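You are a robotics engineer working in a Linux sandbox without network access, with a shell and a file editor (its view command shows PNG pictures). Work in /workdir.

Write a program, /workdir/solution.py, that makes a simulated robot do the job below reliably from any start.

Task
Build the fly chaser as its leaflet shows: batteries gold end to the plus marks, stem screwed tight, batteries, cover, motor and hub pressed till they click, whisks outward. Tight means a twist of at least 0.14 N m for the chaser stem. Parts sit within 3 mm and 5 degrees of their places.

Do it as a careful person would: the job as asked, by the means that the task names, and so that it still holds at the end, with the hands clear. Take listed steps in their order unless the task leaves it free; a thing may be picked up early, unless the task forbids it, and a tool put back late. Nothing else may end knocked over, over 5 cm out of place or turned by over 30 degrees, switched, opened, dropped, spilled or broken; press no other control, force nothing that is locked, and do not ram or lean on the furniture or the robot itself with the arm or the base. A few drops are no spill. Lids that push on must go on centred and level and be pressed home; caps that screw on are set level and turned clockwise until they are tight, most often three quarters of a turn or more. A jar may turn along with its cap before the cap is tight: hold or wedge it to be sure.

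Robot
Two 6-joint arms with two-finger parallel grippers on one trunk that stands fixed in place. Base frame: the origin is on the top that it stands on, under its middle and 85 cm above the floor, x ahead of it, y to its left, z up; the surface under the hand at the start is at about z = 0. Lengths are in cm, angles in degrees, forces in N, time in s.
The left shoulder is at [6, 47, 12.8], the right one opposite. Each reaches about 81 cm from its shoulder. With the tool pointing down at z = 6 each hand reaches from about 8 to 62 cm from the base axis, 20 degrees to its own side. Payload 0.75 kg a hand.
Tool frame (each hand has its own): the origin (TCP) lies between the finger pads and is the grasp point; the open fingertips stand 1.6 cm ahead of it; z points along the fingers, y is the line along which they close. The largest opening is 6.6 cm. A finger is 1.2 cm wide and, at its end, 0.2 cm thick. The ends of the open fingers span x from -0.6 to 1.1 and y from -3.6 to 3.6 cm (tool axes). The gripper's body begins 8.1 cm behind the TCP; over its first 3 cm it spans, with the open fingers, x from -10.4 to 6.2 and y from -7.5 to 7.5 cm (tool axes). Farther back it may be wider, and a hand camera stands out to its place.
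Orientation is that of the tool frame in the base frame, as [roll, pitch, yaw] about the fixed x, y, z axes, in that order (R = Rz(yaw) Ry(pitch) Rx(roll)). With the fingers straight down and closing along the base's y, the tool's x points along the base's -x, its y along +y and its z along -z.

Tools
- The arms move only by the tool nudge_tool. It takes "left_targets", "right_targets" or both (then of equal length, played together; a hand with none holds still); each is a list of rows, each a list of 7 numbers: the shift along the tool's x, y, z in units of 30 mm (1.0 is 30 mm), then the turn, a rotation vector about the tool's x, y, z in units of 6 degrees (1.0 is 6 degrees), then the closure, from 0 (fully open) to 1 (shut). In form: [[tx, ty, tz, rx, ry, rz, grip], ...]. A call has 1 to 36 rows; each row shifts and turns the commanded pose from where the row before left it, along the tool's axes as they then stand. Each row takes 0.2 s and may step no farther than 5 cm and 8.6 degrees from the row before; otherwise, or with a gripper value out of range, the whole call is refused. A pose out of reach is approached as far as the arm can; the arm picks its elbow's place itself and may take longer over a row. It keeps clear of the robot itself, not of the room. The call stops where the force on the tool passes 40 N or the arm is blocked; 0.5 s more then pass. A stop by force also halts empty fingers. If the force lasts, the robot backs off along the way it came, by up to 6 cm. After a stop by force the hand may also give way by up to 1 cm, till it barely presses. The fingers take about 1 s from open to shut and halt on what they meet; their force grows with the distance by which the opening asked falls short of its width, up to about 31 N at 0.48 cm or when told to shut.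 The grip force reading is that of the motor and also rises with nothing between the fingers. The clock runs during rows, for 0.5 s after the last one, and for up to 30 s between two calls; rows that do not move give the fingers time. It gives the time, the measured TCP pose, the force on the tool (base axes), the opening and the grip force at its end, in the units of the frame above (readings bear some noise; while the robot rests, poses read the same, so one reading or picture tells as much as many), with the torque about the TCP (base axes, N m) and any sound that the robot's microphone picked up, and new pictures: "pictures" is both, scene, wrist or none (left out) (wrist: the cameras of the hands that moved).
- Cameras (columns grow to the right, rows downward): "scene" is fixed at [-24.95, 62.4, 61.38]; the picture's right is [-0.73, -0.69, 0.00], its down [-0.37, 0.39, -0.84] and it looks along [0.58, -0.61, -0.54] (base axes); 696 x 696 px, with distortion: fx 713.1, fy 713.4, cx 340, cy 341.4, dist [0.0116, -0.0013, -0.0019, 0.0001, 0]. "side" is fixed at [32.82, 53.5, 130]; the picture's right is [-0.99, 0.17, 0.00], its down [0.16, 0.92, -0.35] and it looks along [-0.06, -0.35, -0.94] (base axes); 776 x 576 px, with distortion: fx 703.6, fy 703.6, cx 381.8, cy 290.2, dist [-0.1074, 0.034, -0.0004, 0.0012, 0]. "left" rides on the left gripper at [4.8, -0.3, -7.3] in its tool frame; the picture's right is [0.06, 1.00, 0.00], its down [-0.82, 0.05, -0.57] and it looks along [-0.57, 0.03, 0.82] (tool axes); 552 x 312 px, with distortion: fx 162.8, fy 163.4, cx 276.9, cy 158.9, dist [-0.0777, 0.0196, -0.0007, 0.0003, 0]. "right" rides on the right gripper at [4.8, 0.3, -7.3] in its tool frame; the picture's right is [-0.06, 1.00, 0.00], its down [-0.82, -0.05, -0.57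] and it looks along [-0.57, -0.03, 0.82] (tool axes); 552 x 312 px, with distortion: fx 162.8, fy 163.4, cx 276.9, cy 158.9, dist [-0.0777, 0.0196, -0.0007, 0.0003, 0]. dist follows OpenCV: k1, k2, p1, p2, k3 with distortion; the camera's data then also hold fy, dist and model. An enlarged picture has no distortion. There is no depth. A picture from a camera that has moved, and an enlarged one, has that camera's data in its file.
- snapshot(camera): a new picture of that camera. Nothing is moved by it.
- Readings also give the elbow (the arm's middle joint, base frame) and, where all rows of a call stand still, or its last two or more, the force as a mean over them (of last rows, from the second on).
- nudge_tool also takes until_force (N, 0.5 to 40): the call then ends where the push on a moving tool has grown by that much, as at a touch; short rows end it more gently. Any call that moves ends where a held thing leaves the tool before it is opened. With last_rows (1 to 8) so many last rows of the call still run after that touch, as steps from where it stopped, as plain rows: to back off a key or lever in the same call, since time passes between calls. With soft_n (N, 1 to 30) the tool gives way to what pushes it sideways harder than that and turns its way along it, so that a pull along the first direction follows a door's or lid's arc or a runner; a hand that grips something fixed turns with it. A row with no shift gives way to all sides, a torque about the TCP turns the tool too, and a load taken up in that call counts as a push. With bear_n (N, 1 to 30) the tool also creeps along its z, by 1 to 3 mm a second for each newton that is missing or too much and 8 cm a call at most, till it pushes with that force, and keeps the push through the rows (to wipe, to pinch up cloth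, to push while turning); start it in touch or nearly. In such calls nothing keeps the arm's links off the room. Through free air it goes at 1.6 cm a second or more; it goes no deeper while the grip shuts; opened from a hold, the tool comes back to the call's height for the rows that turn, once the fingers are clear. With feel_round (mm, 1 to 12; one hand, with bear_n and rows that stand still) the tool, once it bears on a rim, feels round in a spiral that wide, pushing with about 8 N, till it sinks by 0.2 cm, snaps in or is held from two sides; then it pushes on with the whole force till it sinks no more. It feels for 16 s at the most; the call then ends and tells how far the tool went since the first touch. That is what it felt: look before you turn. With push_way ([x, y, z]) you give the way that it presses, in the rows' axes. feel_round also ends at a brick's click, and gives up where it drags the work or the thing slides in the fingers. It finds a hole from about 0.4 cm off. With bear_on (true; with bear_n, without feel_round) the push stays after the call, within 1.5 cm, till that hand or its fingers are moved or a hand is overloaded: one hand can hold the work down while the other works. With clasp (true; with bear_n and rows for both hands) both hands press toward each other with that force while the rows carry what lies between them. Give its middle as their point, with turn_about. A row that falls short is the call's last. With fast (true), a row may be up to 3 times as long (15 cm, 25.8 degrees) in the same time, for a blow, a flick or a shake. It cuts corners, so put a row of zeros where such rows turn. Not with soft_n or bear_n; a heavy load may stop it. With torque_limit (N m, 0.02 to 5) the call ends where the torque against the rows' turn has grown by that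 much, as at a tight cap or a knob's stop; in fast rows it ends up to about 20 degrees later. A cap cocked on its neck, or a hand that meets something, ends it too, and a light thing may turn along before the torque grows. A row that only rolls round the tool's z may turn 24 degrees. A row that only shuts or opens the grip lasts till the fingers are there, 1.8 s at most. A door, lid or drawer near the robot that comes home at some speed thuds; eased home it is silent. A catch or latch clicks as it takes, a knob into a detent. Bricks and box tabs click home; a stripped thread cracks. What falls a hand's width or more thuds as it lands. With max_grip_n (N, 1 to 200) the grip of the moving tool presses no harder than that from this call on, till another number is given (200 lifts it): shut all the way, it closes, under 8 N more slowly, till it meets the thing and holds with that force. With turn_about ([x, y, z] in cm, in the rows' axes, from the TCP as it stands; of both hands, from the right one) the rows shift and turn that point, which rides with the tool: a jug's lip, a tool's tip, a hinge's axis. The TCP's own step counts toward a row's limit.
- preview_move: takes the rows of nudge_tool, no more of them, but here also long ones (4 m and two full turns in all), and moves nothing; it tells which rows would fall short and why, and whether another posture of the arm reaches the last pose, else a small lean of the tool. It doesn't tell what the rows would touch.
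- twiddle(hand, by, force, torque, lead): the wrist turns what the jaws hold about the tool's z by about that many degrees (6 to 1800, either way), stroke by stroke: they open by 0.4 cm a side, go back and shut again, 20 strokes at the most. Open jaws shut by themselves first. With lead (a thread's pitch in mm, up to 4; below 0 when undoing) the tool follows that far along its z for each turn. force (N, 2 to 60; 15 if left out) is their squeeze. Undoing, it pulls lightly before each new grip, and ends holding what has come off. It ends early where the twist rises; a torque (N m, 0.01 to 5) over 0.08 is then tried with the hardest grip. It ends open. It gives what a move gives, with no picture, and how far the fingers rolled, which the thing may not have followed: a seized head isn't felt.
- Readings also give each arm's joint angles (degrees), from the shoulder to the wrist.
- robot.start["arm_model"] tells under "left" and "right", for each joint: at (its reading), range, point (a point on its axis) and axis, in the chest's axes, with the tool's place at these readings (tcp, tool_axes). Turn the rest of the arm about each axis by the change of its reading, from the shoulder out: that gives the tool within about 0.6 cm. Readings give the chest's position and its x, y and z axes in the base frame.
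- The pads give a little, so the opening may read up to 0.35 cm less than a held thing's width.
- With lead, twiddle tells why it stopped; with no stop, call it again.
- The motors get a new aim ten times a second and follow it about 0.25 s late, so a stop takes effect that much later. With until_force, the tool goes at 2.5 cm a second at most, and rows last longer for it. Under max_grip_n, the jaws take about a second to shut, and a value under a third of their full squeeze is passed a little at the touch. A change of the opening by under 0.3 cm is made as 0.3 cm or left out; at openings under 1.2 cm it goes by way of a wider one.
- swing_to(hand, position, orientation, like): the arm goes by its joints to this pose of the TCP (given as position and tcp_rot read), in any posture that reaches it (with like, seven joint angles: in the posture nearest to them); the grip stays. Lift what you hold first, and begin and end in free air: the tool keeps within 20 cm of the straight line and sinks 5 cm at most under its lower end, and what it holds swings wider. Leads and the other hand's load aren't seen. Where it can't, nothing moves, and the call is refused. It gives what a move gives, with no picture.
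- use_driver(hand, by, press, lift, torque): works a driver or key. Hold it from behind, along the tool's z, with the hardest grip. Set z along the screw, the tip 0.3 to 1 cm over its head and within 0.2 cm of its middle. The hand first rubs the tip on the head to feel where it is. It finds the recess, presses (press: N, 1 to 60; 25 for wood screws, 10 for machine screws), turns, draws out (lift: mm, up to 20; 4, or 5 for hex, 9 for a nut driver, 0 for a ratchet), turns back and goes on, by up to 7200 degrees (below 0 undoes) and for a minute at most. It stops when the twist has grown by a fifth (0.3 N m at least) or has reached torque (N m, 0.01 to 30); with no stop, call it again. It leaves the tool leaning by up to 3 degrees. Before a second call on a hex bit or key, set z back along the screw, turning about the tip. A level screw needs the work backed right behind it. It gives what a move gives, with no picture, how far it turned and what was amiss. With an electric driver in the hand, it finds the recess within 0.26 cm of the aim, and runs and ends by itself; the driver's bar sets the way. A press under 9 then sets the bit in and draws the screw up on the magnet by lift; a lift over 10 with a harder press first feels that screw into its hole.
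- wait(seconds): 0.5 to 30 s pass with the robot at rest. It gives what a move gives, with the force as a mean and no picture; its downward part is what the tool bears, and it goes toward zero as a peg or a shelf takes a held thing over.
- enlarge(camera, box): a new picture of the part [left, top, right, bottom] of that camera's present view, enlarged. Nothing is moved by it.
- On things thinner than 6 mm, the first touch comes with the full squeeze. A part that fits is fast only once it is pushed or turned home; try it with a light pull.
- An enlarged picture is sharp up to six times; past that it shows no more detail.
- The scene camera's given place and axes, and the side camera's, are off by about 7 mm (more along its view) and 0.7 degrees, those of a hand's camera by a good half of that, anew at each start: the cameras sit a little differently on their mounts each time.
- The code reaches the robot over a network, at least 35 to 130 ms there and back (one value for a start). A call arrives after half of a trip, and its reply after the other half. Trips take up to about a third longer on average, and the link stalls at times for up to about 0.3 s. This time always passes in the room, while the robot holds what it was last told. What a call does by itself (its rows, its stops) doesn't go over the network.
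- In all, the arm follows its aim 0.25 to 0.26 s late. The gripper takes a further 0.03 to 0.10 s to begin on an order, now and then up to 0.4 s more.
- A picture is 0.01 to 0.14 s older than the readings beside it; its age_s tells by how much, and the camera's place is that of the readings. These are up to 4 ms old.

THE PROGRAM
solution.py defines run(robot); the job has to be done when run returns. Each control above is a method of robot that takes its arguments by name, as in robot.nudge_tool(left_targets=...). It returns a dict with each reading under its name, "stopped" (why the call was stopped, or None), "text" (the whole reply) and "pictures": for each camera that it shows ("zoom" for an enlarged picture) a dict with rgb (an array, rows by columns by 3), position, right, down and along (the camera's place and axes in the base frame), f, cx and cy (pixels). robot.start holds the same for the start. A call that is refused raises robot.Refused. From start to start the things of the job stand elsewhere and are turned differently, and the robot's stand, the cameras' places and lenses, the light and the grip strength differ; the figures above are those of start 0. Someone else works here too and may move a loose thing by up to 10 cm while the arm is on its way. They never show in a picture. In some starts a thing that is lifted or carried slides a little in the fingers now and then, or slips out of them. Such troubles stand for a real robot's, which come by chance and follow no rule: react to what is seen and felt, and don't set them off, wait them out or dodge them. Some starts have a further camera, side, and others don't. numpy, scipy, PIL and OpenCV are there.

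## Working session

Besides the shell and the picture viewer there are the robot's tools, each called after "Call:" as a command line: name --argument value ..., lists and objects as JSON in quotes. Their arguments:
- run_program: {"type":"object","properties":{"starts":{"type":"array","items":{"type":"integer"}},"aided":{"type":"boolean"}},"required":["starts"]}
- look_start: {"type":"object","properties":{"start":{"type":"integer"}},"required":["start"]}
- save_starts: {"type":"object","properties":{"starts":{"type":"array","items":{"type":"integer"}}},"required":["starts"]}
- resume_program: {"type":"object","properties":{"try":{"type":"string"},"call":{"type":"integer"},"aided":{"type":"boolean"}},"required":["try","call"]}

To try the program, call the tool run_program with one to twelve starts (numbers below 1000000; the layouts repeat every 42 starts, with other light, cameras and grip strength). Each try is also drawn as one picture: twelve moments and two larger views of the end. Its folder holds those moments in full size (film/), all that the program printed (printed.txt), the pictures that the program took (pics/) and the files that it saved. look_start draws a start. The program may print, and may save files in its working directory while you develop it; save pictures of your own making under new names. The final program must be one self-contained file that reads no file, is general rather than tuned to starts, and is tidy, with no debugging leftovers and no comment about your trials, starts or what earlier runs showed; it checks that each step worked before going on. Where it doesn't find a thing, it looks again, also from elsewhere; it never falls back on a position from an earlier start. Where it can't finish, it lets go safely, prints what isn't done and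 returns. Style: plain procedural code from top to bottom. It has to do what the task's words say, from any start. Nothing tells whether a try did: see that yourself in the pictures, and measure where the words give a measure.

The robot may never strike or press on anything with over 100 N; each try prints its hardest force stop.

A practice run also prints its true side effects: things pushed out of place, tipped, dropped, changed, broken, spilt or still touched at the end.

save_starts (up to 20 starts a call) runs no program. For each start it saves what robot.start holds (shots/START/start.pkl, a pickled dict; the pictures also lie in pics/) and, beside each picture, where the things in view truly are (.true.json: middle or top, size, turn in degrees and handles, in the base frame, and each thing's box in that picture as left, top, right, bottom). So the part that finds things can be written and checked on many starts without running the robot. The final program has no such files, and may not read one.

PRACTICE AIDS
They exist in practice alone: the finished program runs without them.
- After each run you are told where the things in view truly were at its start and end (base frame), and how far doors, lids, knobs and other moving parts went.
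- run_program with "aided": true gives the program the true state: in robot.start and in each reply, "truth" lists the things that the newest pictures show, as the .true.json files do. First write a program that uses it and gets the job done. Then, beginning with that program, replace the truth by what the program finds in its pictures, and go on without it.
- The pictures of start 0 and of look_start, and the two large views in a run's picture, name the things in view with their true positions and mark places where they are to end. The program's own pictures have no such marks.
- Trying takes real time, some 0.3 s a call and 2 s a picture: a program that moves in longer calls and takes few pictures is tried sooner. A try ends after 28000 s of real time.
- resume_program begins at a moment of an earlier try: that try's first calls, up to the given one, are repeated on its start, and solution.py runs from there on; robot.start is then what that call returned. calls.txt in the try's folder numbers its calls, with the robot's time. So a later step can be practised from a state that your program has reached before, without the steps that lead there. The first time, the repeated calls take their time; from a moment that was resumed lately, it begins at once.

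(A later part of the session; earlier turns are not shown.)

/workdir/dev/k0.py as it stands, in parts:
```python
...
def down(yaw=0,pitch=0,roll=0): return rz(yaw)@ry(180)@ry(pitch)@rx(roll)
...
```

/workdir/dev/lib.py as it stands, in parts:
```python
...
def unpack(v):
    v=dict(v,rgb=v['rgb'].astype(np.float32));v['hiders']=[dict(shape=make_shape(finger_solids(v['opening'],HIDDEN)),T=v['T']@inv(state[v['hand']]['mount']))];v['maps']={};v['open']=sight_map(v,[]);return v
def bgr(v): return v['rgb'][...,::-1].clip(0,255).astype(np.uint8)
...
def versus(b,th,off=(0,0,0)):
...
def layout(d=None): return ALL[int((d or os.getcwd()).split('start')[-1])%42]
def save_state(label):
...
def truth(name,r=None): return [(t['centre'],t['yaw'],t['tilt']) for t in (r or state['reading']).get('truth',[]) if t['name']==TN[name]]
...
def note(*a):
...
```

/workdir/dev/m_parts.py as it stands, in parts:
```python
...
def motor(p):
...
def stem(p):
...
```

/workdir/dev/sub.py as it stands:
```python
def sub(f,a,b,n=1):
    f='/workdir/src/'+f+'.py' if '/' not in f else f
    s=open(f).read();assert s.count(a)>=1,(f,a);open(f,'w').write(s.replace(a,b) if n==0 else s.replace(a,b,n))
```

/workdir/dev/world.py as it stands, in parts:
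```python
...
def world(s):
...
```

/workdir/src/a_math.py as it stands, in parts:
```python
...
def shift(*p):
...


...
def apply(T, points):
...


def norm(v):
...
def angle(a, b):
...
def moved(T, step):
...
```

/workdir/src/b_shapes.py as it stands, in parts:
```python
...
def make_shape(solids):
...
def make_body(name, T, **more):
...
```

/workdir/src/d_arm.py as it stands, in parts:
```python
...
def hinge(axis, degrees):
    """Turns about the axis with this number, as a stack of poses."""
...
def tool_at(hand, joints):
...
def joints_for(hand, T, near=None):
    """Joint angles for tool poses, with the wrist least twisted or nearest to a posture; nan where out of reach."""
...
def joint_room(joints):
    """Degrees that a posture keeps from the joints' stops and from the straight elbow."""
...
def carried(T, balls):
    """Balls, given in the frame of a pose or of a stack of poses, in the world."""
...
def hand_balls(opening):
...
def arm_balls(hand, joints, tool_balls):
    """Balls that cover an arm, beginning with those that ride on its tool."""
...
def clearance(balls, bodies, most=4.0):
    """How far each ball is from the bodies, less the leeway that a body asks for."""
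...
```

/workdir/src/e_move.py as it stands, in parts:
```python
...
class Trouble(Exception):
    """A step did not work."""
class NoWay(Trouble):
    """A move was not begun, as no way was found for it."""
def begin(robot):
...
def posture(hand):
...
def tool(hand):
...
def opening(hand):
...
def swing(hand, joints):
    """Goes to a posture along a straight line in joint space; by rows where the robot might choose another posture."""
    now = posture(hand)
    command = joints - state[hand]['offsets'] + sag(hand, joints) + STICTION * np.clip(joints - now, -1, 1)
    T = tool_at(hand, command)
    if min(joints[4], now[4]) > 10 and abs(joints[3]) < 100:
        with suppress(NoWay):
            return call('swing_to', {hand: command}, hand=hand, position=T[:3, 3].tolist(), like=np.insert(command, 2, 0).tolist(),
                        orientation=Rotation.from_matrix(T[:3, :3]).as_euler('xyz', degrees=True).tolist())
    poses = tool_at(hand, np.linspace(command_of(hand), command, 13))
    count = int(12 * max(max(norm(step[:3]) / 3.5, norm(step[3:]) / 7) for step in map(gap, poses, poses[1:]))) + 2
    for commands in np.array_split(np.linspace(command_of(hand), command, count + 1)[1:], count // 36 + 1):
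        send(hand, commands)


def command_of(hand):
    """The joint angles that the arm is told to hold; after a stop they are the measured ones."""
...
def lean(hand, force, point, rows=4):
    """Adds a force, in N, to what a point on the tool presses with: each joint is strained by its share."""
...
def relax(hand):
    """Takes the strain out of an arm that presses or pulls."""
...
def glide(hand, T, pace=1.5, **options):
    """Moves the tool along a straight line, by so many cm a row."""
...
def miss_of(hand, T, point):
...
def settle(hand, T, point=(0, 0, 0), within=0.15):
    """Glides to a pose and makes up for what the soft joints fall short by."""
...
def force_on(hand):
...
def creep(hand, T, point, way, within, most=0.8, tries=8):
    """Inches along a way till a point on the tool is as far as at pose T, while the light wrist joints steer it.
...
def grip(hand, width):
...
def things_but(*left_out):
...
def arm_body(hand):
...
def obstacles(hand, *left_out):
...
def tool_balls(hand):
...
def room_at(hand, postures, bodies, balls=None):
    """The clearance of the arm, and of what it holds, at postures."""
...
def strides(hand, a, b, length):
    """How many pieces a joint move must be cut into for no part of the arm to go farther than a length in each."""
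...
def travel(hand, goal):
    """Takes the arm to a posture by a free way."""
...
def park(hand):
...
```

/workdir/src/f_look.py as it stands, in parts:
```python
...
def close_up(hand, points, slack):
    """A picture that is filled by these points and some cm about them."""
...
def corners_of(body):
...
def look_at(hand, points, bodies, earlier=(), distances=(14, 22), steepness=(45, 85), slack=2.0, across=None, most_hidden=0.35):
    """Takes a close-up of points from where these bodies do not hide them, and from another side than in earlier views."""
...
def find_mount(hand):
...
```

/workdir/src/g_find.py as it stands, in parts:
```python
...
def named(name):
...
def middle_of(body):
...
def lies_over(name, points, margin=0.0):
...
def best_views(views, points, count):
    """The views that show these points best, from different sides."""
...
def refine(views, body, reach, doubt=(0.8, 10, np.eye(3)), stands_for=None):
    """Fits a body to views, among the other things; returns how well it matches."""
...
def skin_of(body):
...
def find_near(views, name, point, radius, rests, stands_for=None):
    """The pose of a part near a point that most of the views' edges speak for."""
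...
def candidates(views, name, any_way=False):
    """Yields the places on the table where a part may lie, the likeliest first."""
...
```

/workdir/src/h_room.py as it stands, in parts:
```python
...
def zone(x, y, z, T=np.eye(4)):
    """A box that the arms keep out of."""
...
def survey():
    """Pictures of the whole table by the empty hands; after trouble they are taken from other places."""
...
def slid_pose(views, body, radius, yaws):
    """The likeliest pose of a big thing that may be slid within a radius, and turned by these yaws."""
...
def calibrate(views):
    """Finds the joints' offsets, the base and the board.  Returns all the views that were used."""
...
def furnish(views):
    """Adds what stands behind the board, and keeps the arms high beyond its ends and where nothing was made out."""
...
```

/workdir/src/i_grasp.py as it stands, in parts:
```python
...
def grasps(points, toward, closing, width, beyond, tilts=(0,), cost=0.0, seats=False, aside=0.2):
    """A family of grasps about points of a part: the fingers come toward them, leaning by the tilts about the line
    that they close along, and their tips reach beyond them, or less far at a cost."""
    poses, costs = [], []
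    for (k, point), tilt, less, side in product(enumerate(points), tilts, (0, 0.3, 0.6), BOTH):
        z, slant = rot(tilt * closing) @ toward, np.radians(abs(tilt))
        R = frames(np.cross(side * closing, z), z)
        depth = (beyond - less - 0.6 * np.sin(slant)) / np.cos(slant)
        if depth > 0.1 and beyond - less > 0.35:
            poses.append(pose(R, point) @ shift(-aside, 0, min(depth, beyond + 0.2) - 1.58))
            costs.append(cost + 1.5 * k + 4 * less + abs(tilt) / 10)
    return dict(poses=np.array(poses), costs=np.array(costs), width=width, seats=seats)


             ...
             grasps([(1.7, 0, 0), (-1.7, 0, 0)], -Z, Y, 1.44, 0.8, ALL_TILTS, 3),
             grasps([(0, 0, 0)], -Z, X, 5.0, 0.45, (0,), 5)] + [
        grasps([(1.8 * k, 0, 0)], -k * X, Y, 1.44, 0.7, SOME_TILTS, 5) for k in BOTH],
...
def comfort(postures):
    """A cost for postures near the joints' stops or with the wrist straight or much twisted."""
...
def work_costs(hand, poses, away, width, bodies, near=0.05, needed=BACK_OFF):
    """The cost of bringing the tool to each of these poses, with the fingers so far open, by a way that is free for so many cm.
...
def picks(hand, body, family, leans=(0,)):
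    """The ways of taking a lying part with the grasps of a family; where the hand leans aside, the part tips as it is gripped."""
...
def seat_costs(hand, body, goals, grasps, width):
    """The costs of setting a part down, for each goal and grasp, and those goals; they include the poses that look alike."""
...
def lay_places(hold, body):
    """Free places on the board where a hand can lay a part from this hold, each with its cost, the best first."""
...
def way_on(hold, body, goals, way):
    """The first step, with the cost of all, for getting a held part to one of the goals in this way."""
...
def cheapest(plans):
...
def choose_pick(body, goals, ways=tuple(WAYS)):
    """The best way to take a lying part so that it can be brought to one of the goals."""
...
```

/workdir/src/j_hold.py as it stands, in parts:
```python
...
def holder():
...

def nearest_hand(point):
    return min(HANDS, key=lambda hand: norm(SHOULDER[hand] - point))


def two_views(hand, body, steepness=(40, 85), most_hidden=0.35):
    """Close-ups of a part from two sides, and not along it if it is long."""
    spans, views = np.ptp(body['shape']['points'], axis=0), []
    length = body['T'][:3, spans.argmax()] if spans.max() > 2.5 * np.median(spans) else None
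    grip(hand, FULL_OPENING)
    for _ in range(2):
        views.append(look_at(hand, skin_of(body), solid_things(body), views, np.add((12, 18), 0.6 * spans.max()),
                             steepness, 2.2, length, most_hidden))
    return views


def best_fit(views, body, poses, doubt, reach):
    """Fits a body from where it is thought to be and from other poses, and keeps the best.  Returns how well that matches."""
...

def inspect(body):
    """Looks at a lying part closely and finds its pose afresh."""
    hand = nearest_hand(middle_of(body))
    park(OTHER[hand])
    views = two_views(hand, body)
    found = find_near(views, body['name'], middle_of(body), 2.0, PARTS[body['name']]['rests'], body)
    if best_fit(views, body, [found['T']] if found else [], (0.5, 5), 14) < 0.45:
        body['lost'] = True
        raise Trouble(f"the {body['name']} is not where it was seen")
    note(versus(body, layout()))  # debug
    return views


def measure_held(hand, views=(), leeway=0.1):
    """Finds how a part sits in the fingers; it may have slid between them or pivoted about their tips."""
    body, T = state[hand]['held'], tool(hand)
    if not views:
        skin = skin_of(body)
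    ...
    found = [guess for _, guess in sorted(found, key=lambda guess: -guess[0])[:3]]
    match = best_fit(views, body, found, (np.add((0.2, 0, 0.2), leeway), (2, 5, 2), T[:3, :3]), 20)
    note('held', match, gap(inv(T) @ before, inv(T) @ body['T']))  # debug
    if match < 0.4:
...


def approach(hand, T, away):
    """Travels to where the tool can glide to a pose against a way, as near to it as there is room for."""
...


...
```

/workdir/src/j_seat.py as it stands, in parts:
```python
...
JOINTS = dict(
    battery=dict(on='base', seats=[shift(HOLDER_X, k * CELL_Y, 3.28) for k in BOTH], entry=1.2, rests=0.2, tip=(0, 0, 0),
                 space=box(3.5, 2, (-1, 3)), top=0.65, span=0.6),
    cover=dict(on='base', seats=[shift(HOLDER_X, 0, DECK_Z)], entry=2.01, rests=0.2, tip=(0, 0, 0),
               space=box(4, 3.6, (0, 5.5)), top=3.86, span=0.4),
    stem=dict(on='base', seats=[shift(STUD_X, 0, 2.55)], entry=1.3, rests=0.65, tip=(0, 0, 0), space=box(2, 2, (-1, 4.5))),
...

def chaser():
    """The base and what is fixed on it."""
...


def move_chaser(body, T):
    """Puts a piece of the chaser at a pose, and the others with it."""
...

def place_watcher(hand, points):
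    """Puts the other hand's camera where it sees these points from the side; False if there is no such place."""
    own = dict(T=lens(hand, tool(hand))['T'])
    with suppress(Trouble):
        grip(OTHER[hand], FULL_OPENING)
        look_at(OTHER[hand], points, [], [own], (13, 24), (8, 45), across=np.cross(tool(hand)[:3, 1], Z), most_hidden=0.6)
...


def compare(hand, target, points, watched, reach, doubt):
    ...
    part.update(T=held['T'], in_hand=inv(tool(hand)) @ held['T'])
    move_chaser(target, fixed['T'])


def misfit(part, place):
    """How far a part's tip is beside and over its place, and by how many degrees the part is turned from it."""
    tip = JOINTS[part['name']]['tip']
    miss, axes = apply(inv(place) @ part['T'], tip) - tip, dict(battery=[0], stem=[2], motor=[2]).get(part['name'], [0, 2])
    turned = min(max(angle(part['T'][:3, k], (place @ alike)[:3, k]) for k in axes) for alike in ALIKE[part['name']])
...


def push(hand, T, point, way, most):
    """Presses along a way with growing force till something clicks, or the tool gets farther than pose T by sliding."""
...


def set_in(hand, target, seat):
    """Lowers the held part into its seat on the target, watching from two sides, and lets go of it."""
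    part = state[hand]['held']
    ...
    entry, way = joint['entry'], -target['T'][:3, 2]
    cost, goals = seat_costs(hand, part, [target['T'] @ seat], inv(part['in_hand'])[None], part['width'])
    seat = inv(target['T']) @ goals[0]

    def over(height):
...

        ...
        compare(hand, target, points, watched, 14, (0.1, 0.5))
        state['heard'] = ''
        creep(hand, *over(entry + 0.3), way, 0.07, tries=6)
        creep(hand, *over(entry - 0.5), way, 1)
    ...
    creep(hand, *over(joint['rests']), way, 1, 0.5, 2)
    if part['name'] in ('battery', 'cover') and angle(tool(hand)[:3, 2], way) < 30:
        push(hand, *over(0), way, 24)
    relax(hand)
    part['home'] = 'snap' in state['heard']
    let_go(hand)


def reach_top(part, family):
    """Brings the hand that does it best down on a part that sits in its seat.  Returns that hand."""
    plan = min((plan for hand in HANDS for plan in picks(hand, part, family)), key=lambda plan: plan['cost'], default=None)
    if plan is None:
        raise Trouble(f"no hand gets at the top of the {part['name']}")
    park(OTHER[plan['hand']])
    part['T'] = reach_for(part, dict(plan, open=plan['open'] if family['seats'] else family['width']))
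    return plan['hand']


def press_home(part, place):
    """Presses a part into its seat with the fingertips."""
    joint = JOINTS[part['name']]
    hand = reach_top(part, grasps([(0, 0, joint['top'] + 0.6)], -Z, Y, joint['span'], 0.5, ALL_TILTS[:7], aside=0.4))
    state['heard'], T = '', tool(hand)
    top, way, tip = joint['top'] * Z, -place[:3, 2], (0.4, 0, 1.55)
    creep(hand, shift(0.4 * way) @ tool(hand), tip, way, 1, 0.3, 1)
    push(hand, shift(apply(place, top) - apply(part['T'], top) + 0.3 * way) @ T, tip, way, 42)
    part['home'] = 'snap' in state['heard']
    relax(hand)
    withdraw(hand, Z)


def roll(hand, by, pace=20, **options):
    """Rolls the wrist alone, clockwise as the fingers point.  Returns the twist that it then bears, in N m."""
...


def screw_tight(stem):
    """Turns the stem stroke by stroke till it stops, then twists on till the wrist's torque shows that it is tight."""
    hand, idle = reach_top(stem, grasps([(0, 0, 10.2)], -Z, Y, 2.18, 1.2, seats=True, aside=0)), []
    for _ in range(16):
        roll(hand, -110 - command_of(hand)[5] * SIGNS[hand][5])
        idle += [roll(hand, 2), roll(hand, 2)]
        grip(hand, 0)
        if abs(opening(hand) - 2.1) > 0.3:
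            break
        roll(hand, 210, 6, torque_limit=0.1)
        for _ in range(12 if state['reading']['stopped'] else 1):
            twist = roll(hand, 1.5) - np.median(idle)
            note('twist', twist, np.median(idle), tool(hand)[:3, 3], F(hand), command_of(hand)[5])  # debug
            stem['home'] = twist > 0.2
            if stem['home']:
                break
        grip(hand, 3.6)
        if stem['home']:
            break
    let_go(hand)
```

```bash
cd /workdir; python - <<'E'
exec(open('dev/sub.py').read())
sub('i_grasp',"grasps([(0, 0, 0)], -Z, X, 5.0, 0.45, (0,), 5)","grasps([(0, 0, 0.25)], -Z, X, 5.0, 0.45, (0,), 5)")
E
cat > /tmp/t3.py <<'E'
exec(open('/workdir/dev/lib.py').read());exec(open('/workdir/dev/world.py').read())
for s in (0,28,33,38):
    world(s);b=max(named('battery'),key=lambda b:b['T'][0,3]);h='left';print(s,b['T'][:3,3])
    for f,fam in enumerate(GRASPS['battery'][:3]):
        P=b['T']@(ALIKE['battery'][:,None]@fam['poses']).reshape(-1,4,4);P=P[(P[:,2,2]<-.35)&(abs(P[:,2,1])<.5)];O=things_but(b)
        R=[]
        for far in(0,2.5,5):
            q=joints_for(h,P@shift(0,0,-far));B=arm_balls(h,np.nan_to_num(q),hand_balls(fam['width']+.8));r=np.array([clearance(B,[o]) for o in O]);r[:,~np.isfinite(comfort(q))]=-9;R.append(r)
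        R=np.array(R);fi=R[0,...,:FINGERS].min(2);ar=R[...,FINGERS:].min(3);sc=np.minimum(3*(fi.min(0)+.2),ar.min((0,1))-.6)
        for k in np.argsort(-sc)[:2]:print('  ',f,O[fi[:,k].argmin()]['name'],fi[:,k].min().round(2),[(O[a[:,k].argmin()]['name'],a[:,k].min().round(1),int(r[a[:,k].argmin(),k].argmin())) for a,r in zip(ar,R)],P[k,:3,2],P[k,:3,0])
    print([(round(p['cost']),f) for f,fam in enumerate(GRASPS['battery']) for p in picks(h,b,fam)][:8])
E
python /tmp/t3.py | sed 's/np.float32//g'
```

```text
0 [48.8  34.    0.72]
   0 table -0.24 [('scale', (1.0), 31), ('scale', (1.5), 31), ('scale', (1.2), 79)] [ 0.36  0.18 -0.91] [ 0.45 -0.89  0.  ]
   0 table -0.24 [('scale', (2.4), 31), ('zone', (1.6), 95), ('zone', (1.9), 95)] [ 0.45 -0.   -0.89] [ 0.37 -0.91  0.19]
   1 table -0.24 [('scale', (1.9), 91), ('scale', (2.8), 31), ('scale', (1.9), 79)] [ 0.36  0.18 -0.91] [ 0.45 -0.89  0.  ]
   1 table -0.24 [('scale', (1.5), 31), ('scale', (2.2), 31), ('scale', (1.8), 79)] [ 0.45 -0.   -0.89] [ 0.37 -0.91  0.19]
   2 scale 0.03 [('scale', (1.1), 20), ('scale', (0.6), 94), ('scale', (0.9), 94)] [ 0.52  0.27 -0.81] [-0.72 -0.37 -0.59]
   2 scale 0.13 [('whisk', (0.5), 94), ('whisk', (2.6), 94), ('table', (4.0), 0)] [ 0.52  0.27 -0.81] [0.72 0.37 0.59]
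[]
28 [50.3  23.    0.72]
   0 table -0.26 [('leaflet', (0.4), 64), ('leaflet', (2.3), 60), ('table', (4.0), 0)] [ 0.43  0.52 -0.74] [-0.09  0.84  0.54]
   0 table -0.29 [('leaflet', (0.6), 31), ('leaflet', (2.4), 27), ('table', (4.0), 39)] [ 0.43  0.52 -0.74] [ 0.09 -0.84 -0.54]
   1 table -0.25 [('scale', (1.0), 85), ('scale', (2.4), 39), ('scale', (3.8), 39)] [ 0.44  0.34 -0.83] [-0.    0.93  0.37]
   1 table -0.26 [('leaflet', (0.7), 64), ('leaflet', (2.5), 56), ('trunk', (3.9), 105)] [ 0.43  0.52 -0.74] [-0.09  0.84  0.54]
   2 scale -0.01 [('board', (0.2), 95), ('board', (2.3), 95), ('table', (4.0), 0)] [ 0.58 -0.1  -0.81] [ 0.8  -0.14  0.59]
   2 scale -0.05 [('scale', (-0.0), 31), ('scale', (0.9), 3), ('scale', (1.9), 3)] [ 0.4  -0.07 -0.91] [ 0.9  -0.16  0.41]
[]
33 [50.8  20.2   0.72]
   0 table -0.24 [('leaflet', (0.8), 64), ('scale', (2.1), 67), ('scale', (1.7), 85)] [ 0.43  0.13 -0.89] [0.1  0.98 0.19]
   0 table -0.25 [('leaflet', (0.8), 31), ('scale', (1.9), 28), ('scale', (1.5), 72)] [ 0.43  0.13 -0.89] [-0.1  -0.98 -0.19]
   1 table -0.24 [('leaflet', (1.0), 64), ('scale', (1.5), 67), ('scale', (1.3), 85)] [ 0.4  -0.08 -0.91] [0.19 0.98 0.  ]
   1 table -0.24 [('scale', (0.6), 28), ('scale', (1.3), 28), ('scale', (1.2), 72)] [ 0.4  -0.08 -0.91] [-0.19 -0.98  0.  ]
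   2 table 0.07 [('board', (1.1), 91), ('board', (1.5), 91), ('board', (2.7), 91)] [ 0.73 -0.14 -0.67] [-0.66  0.13 -0.74]
   2 scale -0.16 [('scale', (0.7), 31), ('scale', (1.3), 3), ('scale', (2.4), 3)] [ 0.4  -0.08 -0.91] [ 0.9  -0.17  0.41]
[(20, 2), (57, 2)]
38 [50.2  16.9   0.72]
   0 table -0.27 [('scale', (0.6), 78), ('scale', (2.0), 38), ('scale', (3.4), 36)] [ 0.53 -0.15 -0.83] [-0.34  0.86 -0.37]
   0 table -0.39 [('scale', (0.4), 78), ('whisk', (0.4), 91), ('whisk', (1.9), 27)] [ 0.51 -0.56 -0.65] [-0.22  0.65 -0.73]
   1 table -0.07 [('scale', (0.8), 78), ('scale', (2.0), 78), ('scale', (3.2), 78)] [ 0.45 -0.41 -0.79] [-0.33  0.75 -0.57]
   1 table -0.25 [('scale', (0.4), 78), ('scale', (1.5), 78), ('scale', (2.8), 78)] [ 0.45  0.03 -0.89] [-0.45  0.87 -0.19]
   2 leaflet -0.39 [('scale', (0.3), 91), ('scale', (1.7), 91), ('scale', (3.3), 91)] [ 0.34  0.22 -0.91] [0.77 0.48 0.41]
   2 leaflet -0.41 [('scale', (2.5), 91), ('scale', (3.9), 91), ('table', (4.0), 0)] [ 0.5   0.31 -0.81] [0.69 0.43 0.59]
[(44, 1)]
```

```bash
cd /workdir; python - <<'E'
exec(open('dev/sub.py').read())
sub('i_grasp',"tilts, (0, 0.3, 0.6), BOTH)","tilts, (0, 0.3, 0.55), BOTH)")
sub('i_grasp',"beyond - less > 0.35:","beyond - less > 0.22:")
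sub('i_grasp',"4 * less + abs(tilt) / 10)","4 * less + 10 * (beyond - less < 0.3) + abs(tilt) / 10)")
E
python /tmp/t3.py | grep "^\["
```

```text
[(50, 0), (64, 0), (65, 1), (61, 1), (59, 1)]
[]
[(39, 0), (37, 0), (42, 1), (41, 1), (61, 1), (20, 2), (57, 2)]
[(44, 1)]
```

```bash
cd /workdir; python - <<'E'
exec(open('dev/sub.py').read())
s=open('src/j_hold.py').read()
a=s.index('def nearest_hand(');b=s.index('def two_views(')
s=s[:a]+'''def free_hand(point):
    """The empty hand that is nearest to a point."""
    return min(HANDS, key=lambda hand: (state[hand]['held'] is not None, norm(SHOULDER[hand] - point)))


def chaser():
    """The base and what is fixed on it."""
    return [body for body in state['things'] if body['name'] == 'base' or body.get('fixed')]


def put(body, T):
    """Gives a thing a new pose; the pieces of the chaser move together."""
    change = T @ inv(body['T'])
    for piece in chaser() if any(body is piece for piece in chaser()) else [body]:
        piece['T'] = change @ piece['T']


'''+s[b:]
a=s.index('def inspect(');b=s.index('def measure_held(')
s=s[:a]+'''def inspect(body, target):
    """Looks at a lying part closely and finds its pose afresh, and those of its neighbours, the target's last."""
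    hand = free_hand(middle_of(body))
    park(OTHER[hand])
    views = two_views(hand, body)
    found = find_near(views, body['name'], middle_of(body), 2.0, PARTS[body['name']]['rests'], body)
    if best_fit(views, body, [found['T']] if found else [], (0.5, 5), 14) < 0.45:
        body['lost'] = True
        raise Trouble(f"the {body['name']} is not where it was seen")
    note(versus(body, layout()))  # debug
    skin, board = carried(body['T'], body['shape']['skin']), named('board')[0]
    for other in things_but(body, target) + [target]:
        trial = dict(other)
        if other['name'] in (*PARTS, 'board') and clearance(skin, [other]).min() < 3:
            if refine(views, trial, 12, (0.25, 0.02 if other is board else 1), other) > 0.45 and trial['seen'] > 50:
                note('  by', other['name'], trial['match'], gap(other['T'], trial['T']))  # debug
                put(other, trial['T'])
    lowest = min(corners_of(body), key=lambda corner: corner[2])
    level = min(board['T'][2, 3], lowest[2] - BOARD_Z * lies_over('board', lowest, 0.5))
    board['T'][2, 3] = named('table')[0]['T'][2, 3] = np.clip(level, -0.5, 0.5)


'''+s[b:]
s=s.replace("(2, 5, 2), T[:3, :3]), 20)","(3, 5, 3), T[:3, :3]), 20)")
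a=s.index('def approach(')
s=s[:a]+'''def clear_posture(hand, T, away, near=None):
    """The posture with most room about it that the tool comes to from a pose by a straight and free way."""
    joints, fars = joints_for(hand, T, near), np.arange(2, 13)
    postures = joints_for(hand, np.array([shift(far * away) @ T for far in fars]), joints)
    postures = postures[np.cumprod((joint_room(postures) > 1) & (abs(postures - joints).max(1) < 60)) > 0]
    if not len(postures):
        raise NoWay('the place is out of reach')
    room = clearance(arm_balls(hand, postures, tool_balls(hand)), obstacles(hand))
    rest, fars = room[:, FINGERS:].min(1), fars[:len(room)]
    free = np.cumprod((rest > 0.8) | (np.diff(rest, prepend=rest[0]) > -0.05)) > 0
    return postures[np.argmax((np.minimum(room.min(1), 2.2) - 0.03 * fars - 0.4 * np.maximum(BACK_OFF - fars, 0))[free])]


def approach(hand, T, away):
    """Travels to where the tool can glide to a pose against a way."""
    travel(hand, clear_posture(hand, T, away))


def withdraw(hand, away):
    """Glides along a way till the arm has room about it."""
    with suppress(NoWay):
        glide(hand, tool_at(hand, clear_posture(hand, tool(hand), away, posture(hand))), 1.0)


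def reach_for(body, plan):
    """Brings a hand to a grasp, having checked on the way in that the part is where it was seen.  Returns the pose aimed at."""
    hand, T = plan['hand'], body['T'] @ plan['reach']
    grip(hand, plan['open'])
    approach(hand, T, -T[:3, 2])
    glide(hand, T @ shift(-3.2 * Z))
    skin, check = skin_of(body), dict(body)
    view = close_up(hand, skin[norm(skin - T[:3, 3]) < 7], 1.2)
    for reach in (24, 8):
        match = refine([view], check, reach, (0.2, 1.5), body)
    note('hover', match, check['seen'], gap(body['T'], check['T']))  # debug
    if match < 0.38 or norm(gap(T, check['T'] @ plan['reach'])[:3]) > 0.8:
        state['failed'].append(T)
        raise Trouble(f"the {body['name']} is not where it was seen")
    T = check['T'] @ plan['reach']
    settle(hand, T @ shift(-1.8 * Z))
    if creep(hand, T, 1.5 * Z, T[:3, 2], 0.12, tries=4) > 0.4:
        state['failed'].append(T)
        raise Trouble(f"the fingers do not get at the {body['name']}")
    return T


def take(body, plan):
    hand, T = plan['hand'], reach_for(body, plan)
    in_hand = shift(gap(np.eye(4), inv(tool(hand)) @ T)[:3] * [1, 0, 1]) @ inv(plan['grasp'])
    grip(hand, 0)
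    note('shut', opening(hand), state['reading'][hand + '_grip_force'])  # debug
    if not -0.33 < opening(hand) - plan['width'] < 0.3:
        grip(hand, plan['open'])
        state['failed'].append(T)
        raise Trouble(f"the fingers missed the {body['name']}")
    state[OTHER[hand]]['held'], state[hand]['held'], state['clicks'] = None, body, 0
    body.update(T=tool(hand) @ in_hand, in_hand=in_hand, width=plan['width'], seats=plan['seats'], tries=0)


def let_go(hand, spare=0.9):
    """Opens the fingers a little and draws them back."""
    state[hand]['held'] = None
    grip(hand, opening(hand) + spare)
    withdraw(hand, -tool(hand)[:3, 2])


def pick_up(body, goals):
    plan = choose_pick(body, goals)
    if np.isinf(plan['cost']):
        raise NoWay(f"no grasp brings the {body['name']} to its place")
    note('plan', plan['hand'], plan['way'], plan['cost'], plan['grasp'][:3, 3], (body['T'] @ plan['reach'])[:3, 2], plan['width'], plan['open'] - plan['width'], 'lean' * (not np.allclose(plan['grasp'], plan['reach'])))  # debug
    park(OTHER[plan['hand']])
    take(body, plan)
    withdraw(plan['hand'], Z)


def hand_over(giver, meeting):
    """The other hand looks at the held part and takes it, and the giver draws back."""
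    taker, body = OTHER[giver], state[giver]['held']
    note('meet', meeting['cost'], meeting['grasp'][:3, 3], meeting['grasp'][:3, 2])  # debug
    park(taker)
    travel(giver, meeting['posture'])
    before = body['in_hand']
    measure_held(giver)
    measure_held(giver, two_views(taker, body, (-20, 85), 0.6), 0.4)
    change = gap(before @ meeting['grasp'], body['in_hand'] @ meeting['grasp'])
    T, bodies = (body['T'] @ meeting['grasp'])[None], things_but(body) + [arm_body(giver)]
    if norm(change[:3]) > 0.6 and np.isinf(work_costs(taker, T, -T[:, :3, 2], meeting['open'], bodies, 0.3)[0]):
        raise Trouble(f"the {body['name']} has slid in the fingers")
    take(body, meeting)
    let_go(giver, 1.3)
    park(giver)


def hold_of(hand):
    body = state[hand]['held']
    return dict(hand=hand, grasp=inv(body['in_hand']), width=body['width'], seats=body['seats'])


def lay_down(hand, place=None):
    """Lays the held part on a place, or on any free one."""
    body = state[hand]['held']
    if place is None:
        place = cheapest(lay_places(hold_of(hand), body)).get('place')
    if place is None:
        raise NoWay(f"there is no place to lay the {body['name']} down")
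    note('lay', place[:3, 3], place[:3, 2])  # debug
    park(OTHER[hand])
    approach(hand, place @ inv(body['in_hand']), Z)
    measure_held(hand)
    T = place @ inv(body['in_hand'])
    settle(hand, shift(1.2 * Z) @ T)
    creep(hand, shift(-0.3 * Z) @ T, 1.5 * Z, -Z, 1, 0.4, 2)
    let_go(hand)
'''
open('src/j_hold.py','w').write(s)

s=open('src/j_seat.py').read()
a=s.index('def chaser(');b=s.index('def place_watcher(')
s=s[:a]+'''def hub_seats(motor):
    """The hub may sit at any turn: these are the seats at which the whisks, which lie to the left, go on best."""
    whisk, family = make_body('whisk', np.eye(4)), GRASPS['whisk'][0]
    seats = JOINTS['hub']['seats'][0] @ hinge(2, np.arange(0, 180, 15))
    sockets = (motor['T'] @ seats[:, None] @ np.array(JOINTS['whisk']['seats'])).reshape(-1, 4, 4)
    costs = [(seat_costs(hand, whisk, sockets, family['poses'], family['width'])[0] + family['costs']).min(1) for hand in HANDS]
    room = clearance(carried(sockets, whisk['shape']['skin']), things_but(*chaser()), 8).min(1)
    costs = (np.minimum(np.minimum(costs[0], costs[1] + 15), 50) + 3 * (8 - room)).reshape(-1, 2).sum(1)
    note('hub seats', costs)  # debug
    return list(seats[costs <= max(costs.min() + 2, np.sort(costs)[2])])


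'''+s[b:]
s=s.replace("    with suppress(Trouble):\n        grip(OTHER","    with suppress(NoWay):\n        grip(OTHER").replace("move_chaser(target, fixed['T'])","put(target, fixed['T'])")
s=s.replace("dict(battery=[0], stem=[2], motor=[2]).get(part['name'], [0, 2])","dict(battery=[0], cover=[0, 2], whisk=[0, 2]).get(part['name'], [2])")
a=s.index('def push(');b=s.index('def set_in(')
s=s[:a]+'''def push(hand, T, point, way, most, step=3):
    """Presses along a way with a force that grows by steps till something clicks, or the tool slides on past pose T."""
    clicks = state['clicks']
    creep(hand, T, point, way, 0.06, 0.4, 4)
    for _ in range(0, most, step):
        note('push', miss_of(hand, T, point), force_on(hand))  # debug
        if state['clicks'] > clicks or miss_of(hand, T, point)[:3] @ way < -0.35:
            break
        if lean(hand, step * way, point, max(10 // step, 1))['stopped']:
            break
    relax(hand)


'''+s[b:]
s=s.replace("def set_in(hand, target, seat):","def set_in(hand, target, seats):").replace("into its seat on the target","into one of its seats on the target")
s=s.replace("""    cost, goals = seat_costs(hand, part, [target['T'] @ seat], inv(part['in_hand'])[None], part['width'])
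    seat = inv(target['T']) @ goals[0]
""","""    costs, goals = seat_costs(hand, part, target['T'] @ seats, inv(part['in_hand'])[None], part['width'])
    seat = inv(target['T']) @ goals[costs.argmin()]
""")
s=s.replace("        state['heard'] = ''\n","")
s=s.replace("""    if part['name'] in ('battery', 'cover') and angle(tool(hand)[:3, 2], way) < 30:
        push(hand, *over(0), way, 24)
    relax(hand)
    part['home'] = 'snap' in state['heard']
    let_go(hand)
""","""    if part['name'] in ('battery', 'cover') and angle(tool(hand)[:3, 2], way) < 30 and not state['clicks']:
        push(hand, *over(0), way, 24)
    relax(hand)
    part['entered'] = True
    let_go(hand)
""")
a=s.index('def reach_top(');b=s.index('def roll(')
s=s[:a]+'''def reach_top(part, family):
    """Brings the hand that does it best down on a part that sits in its seat.  Returns that hand."""
    plan = cheapest(plan for hand in HANDS for plan in picks(hand, part, family))
    if np.isinf(plan['cost']):
        raise NoWay(f"no hand gets at the top of the {part['name']}")
    park(OTHER[plan['hand']])
    part['T'] = reach_for(part, dict(plan, open=plan['open'] if family['seats'] else family['width'])) @ inv(plan['reach'])
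    return plan['hand']


def press_home(part, place):
    """Presses a part into its seat with the fingertips: lightly if it has only to be righted, and briskly if it is stubborn."""
    joint = JOINTS[part['name']]
    hand = reach_top(part, grasps([(0, 0, joint['top'] + 0.6)], -Z, Y, joint['span'], 0.5, ALL_TILTS[:7], aside=0.4))
    T, top, way, tip = tool(hand), joint['top'] * Z, -place[:3, 2], (0.4, 0, 1.55)
    most, step = (3, 3) if part['name'] == 'whisk' else (15, 3) if state['clicks'] else (42, 3) if part['tries'] < 2 else (56, 14)
    creep(hand, shift(0.4 * way) @ tool(hand), tip, way, 1, 0.3, 1)
    push(hand, shift(apply(place, top) - apply(part['T'], top) + 0.3 * way) @ T, tip, way, most, step)
    withdraw(hand, Z)


'''+s[b:]
a=s.index('def screw_tight(')
s=s[:a]+'''def screw_tight(stem):
    """Turns the stem stroke by stroke till it stops, then twists on till the wrist's torque shows that it is tight.

    A stem that has stopped before is first eased back.  If the base turns along, the hand also presses it down."""
    hand, idle, stops = reach_top(stem, grasps([(0, 0, 10.2)], -Z, Y, 2.18, 1.2, seats=True, aside=0)), [], 0
    for stroke in range(-1 if stem.pop('tight', False) else 0, 14):
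        roll(hand, (100 if stroke < 0 else -110) - command_of(hand)[5] * SIGNS[hand][5])
        idle += [roll(hand, 2), roll(hand, 2)]
        grip(hand, 0)
        if abs(opening(hand) - 2.1) > 0.3 or stops > 2:
            break
        if stops:
            lean(hand, -12 * Z, 0 * Z)
        roll(hand, -210 if stroke < 0 else 210, 6, **dict(torque_limit=0.1, may_stop=True) if stroke >= 0 else {})
        stops += bool(state['reading']['stopped'])
        for _ in range(12 if state['reading']['stopped'] else int(stroke >= 0)):
            twist = roll(hand, 1.5) - np.median(idle)
            note('twist', twist, np.median(idle), tool(hand)[:3, 3], F(hand), command_of(hand)[5])  # debug
            stem['tight'] = twist > 0.2
            if stem['tight']:
                break
        grip(hand, 3.6)
        if stem.get('tight'):
            break
    let_go(hand)
'''
open('src/j_seat.py','w').write(s)
E
cat > src/k_job.py <<'E'


# ---------------------------------------------------------------------------
# The job
# ---------------------------------------------------------------------------

STEPS = [(name, seat) for name, joint in JOINTS.items() for seat in joint['seats']]


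def find_missing(views, any_way):
    """Adds the parts that are not known yet; places where a part was sought in vain come last.  Returns whether all are known."""
    for name in ('whisk', 'whisk', 'battery', 'battery', 'motor', 'hub', 'cover', 'stem'):
        if len(named(name)) < len(JOINTS[name]['seats']):
            found = list(islice(candidates(views, name, any_way), 1 + len(state['empty'])))
            found.sort(key=lambda body: sum(norm(middle_of(body) - place) < 1.5 for place in state['empty']))
            state['things'] += found[:1]
    note('found', *[f"{b['name']}{middle_of(b).round()}{b.get('match', 0):.2f}" for b in state['things'] if b['name'] in JOINTS and not b.get('fixed')])  # debug
    return sum(body['name'] in JOINTS for body in state['things']) == len(STEPS)


def take_stock():
    """Calibrates the arms and finds the things on the table, keeping high above what is not known yet."""
    unknown = [zone((0, 90), 90, (0, 15)), zone((44, 90), 90, (0, 24)), zone((50, 90), 90, (0, 28))]
    state['things'] = [make_body('table', np.eye(4)), make_body('trunk', np.eye(4))] + unknown
    for hand in HANDS:
        find_mount(hand)
    views = []
    for state['doubt'] in range(4):
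        try:
            views += survey() if named('board') else calibrate(survey())
        except Trouble as trouble:
            print(f'survey: {trouble}')
            back_out()
            continue
        if not named('zone')[len(unknown):]:
            state['things'] += furnish(views)
        if find_missing(views, state['doubt'] > 0):
            break
    if not views:
        raise Trouble('the table was not made out')
    state['things'] = things_but(*unknown)


def find_chaser():
    """Finds the chaser afresh from a safe distance, as it may have been moved."""
    base, known = named('base')[0], state['things']
    solids = [(paint, apply(inv(base['T']) @ piece['T'], corners)) for piece in chaser() for paint, corners in piece['shape']['solids']]
    whole, hand, views = dict(name='base', shape=make_shape(solids), T=base['T']), free_hand(base['T'][:3, 3]), []
    try:
        state['things'] = things_but(*chaser()) + [dict(whole, leeway=4)]
        park(OTHER[hand])
        grip(hand, FULL_OPENING)
        for _ in range(2):
            views.append(look_at(hand, skin_of(whole), [], views, (26, 34), (40, 80), 9))
        state['things'] = state['things'][:-1]
        match = best_fit(views, whole, [slid_pose(views, whole, 11, range(-48, 49, 8))], ((0.6, 0.6, 0.25), (0.7, 0.7, 3)), 14)
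    finally:
        state['things'] = known
    note('chaser', match, gap(base['T'], whole['T']))  # debug
    if match > 0.45:
        put(base, whole['T'])


def look_again():
    """Surveys the table for the parts that are missing; after several looks in vain, for all loose ones."""
    known = state['things']
    try:
        state['things'] = known + [zone((0, 90), 90, (0, 15))]
        views = survey()
    finally:
        state['things'] = known
    if state['doubt'] % 4 == 3:
        state['things'] = things_but(*[body for body in known if body['name'] in JOINTS and not body.get('fixed')
                                       and refine(best_views(views, skin_of(body), 4), dict(body), 8, (0.3, 3), body) < 0.35])
    find_missing(views, True)


def back_out():
    """Takes the hands, the empty ones first, away from whatever they have met or are near."""
    for hand in sorted(HANDS, key=lambda hand: state[hand]['held'] is not None):
        arm = state[hand]
        with suppress(Trouble):
            way_back = arm['came_from']
            relax(hand)
            if arm['held'] is None and arm['closure'] == 1:
                grip(hand, opening(hand) + 1)
            if way_back is not None and strides(hand, posture(hand), way_back, 3) > 1:
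                swing(hand, way_back)
        with suppress(Trouble):
            if room_at(hand, posture(hand), obstacles(hand)) < 2:
                withdraw(hand, -tool(hand)[:3, 2] if arm['held'] is None else Z)


def carry_on(hand, target, seats):
    """Takes a held part a step on: into its seat, to the other hand, or to a place where it can be taken better."""
    body, plan = state[hand]['held'], dict(NONE, way='relay')
    measure_held(hand)
    for way, about in WAYS.items():
        if about['cost'] + 8 < plan['cost']:
            step = way_on(hold_of(hand), body, list(target['T'] @ seats), way)
            plan = cheapest([plan, dict(step, way=way, cost=step['cost'] + about['cost'])])
    note('carry', hand, plan['way'], plan['cost'])  # debug
    if plan['way'] == 'direct':
        set_in(hand, target, seats)
    elif plan['way'] == 'relay':
        lay_down(hand, plan.get('place'))
    else:
        hand_over(hand, plan)


def work_on(part, target, seats):
    """Looks at a part that lies or sits somewhere, and takes it or makes it fast.  Returns whether it is home."""
    inspect(part, target)
    name, place = part['name'], target['T'] @ seats[0]
    aside, above, turned = misfit(part, place)
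    part['entered'] = aside < 0.35 and above < JOINTS[name]['entry'] - 0.15 and turned < 12
    if not part['entered']:
        pick_up(part, list(target['T'] @ seats))
        return False
    tries = part.get('tries', 0)
    if name == 'stem' and part.get('tight') and above < 0.2 + 0.05 * tries:
        part['T'] = place
        return True
    if (name == 'whisk' or name != 'stem' and state['clicks']) and above < 0.2 + 0.05 * tries and turned < 2.5 + tries:
        return True
    part['tries'] = tries
    if name == 'stem':
        screw_tight(part)
    else:
        press_home(part, place)
    part['tries'] += 1
    return False


def next_part(name, place):
    """The loose part of a kind that is nearest to a place; if there is none, it is sought."""
    if not any(not body.get('fixed') for body in named(name)):
        look_again()
    loose = [body for body in named(name) if not body.get('fixed')]
    if not loose:
        raise Trouble(f'the {name} is not in sight')
    return min(loose, key=lambda body: norm(middle_of(body) - place[:3, 3]) + 20 * body.get('shunned', 0) * (not body.get('entered')))


def mount(name, seat):
    """Gets a part home in a seat; after trouble it backs out, looks again and tries other ways."""
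    target, troubled = named(JOINTS[name]['on'])[0], False
    seats = np.array(hub_seats(target) if name == 'hub' else [seat])
    state.update(doubt=0, clicks=0, empty=[], failed=[])
    for _ in range(30):
        try:
            if troubled:
                back_out()
                find_chaser()
                if holder() is not None and state['doubt'] % 3 == 0:
                    with suppress(NoWay):
                        lay_down(holder())
                troubled = False
            if holder() is not None:
                carry_on(holder(), target, seats)
            else:
                part = next_part(name, target['T'] @ seat)
                part['fixed'] = work_on(part, target, seats)
                if part['fixed']:
                    note('HOME', name, truth(name)); save_state(name + '_home')  # debug
                    return
            save_state(name)  # debug
        except Trouble as trouble:
            print(f'{name}: {trouble}')
            note('TROUBLE', trouble)  # debug
            troubled, state['doubt'] = True, state['doubt'] + 1
            state['empty'] += [middle_of(body) for body in state['things'] if body.get('lost')]
            state['things'] = [body for body in state['things'] if not body.get('lost')]
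            if state['doubt'] > MOST_TROUBLES:
                break
    raise Trouble(f'the {name} is not home')


def run(robot):
    begin(robot)
    left_to_do = [name for name, _ in STEPS]
    try:
        take_stock()
        save_state('stock')  # debug
        for name, seat in STEPS:
            mount(name, seat)
            left_to_do.pop(0)
    except Trouble as trouble:
        print(f"Giving up: {trouble}. Not fitted: {', '.join(left_to_do)}.")
    back_out()
    with suppress(Trouble):
        if holder() is not None:
            lay_down(holder())
    for hand in HANDS:
        with suppress(Trouble):
            park(hand)
E
python - <<'E'
exec(open('/workdir/dev/sub.py').read())
sub('k_job',"for seat in joint['seats']]\n","for seat in joint['seats']]\nMOST_TROUBLES = 10\n")
sub('k_job'," + 20 * body.get('shunned', 0) * (not body.get('entered')))",")")
E
```

```text
(no output)
```

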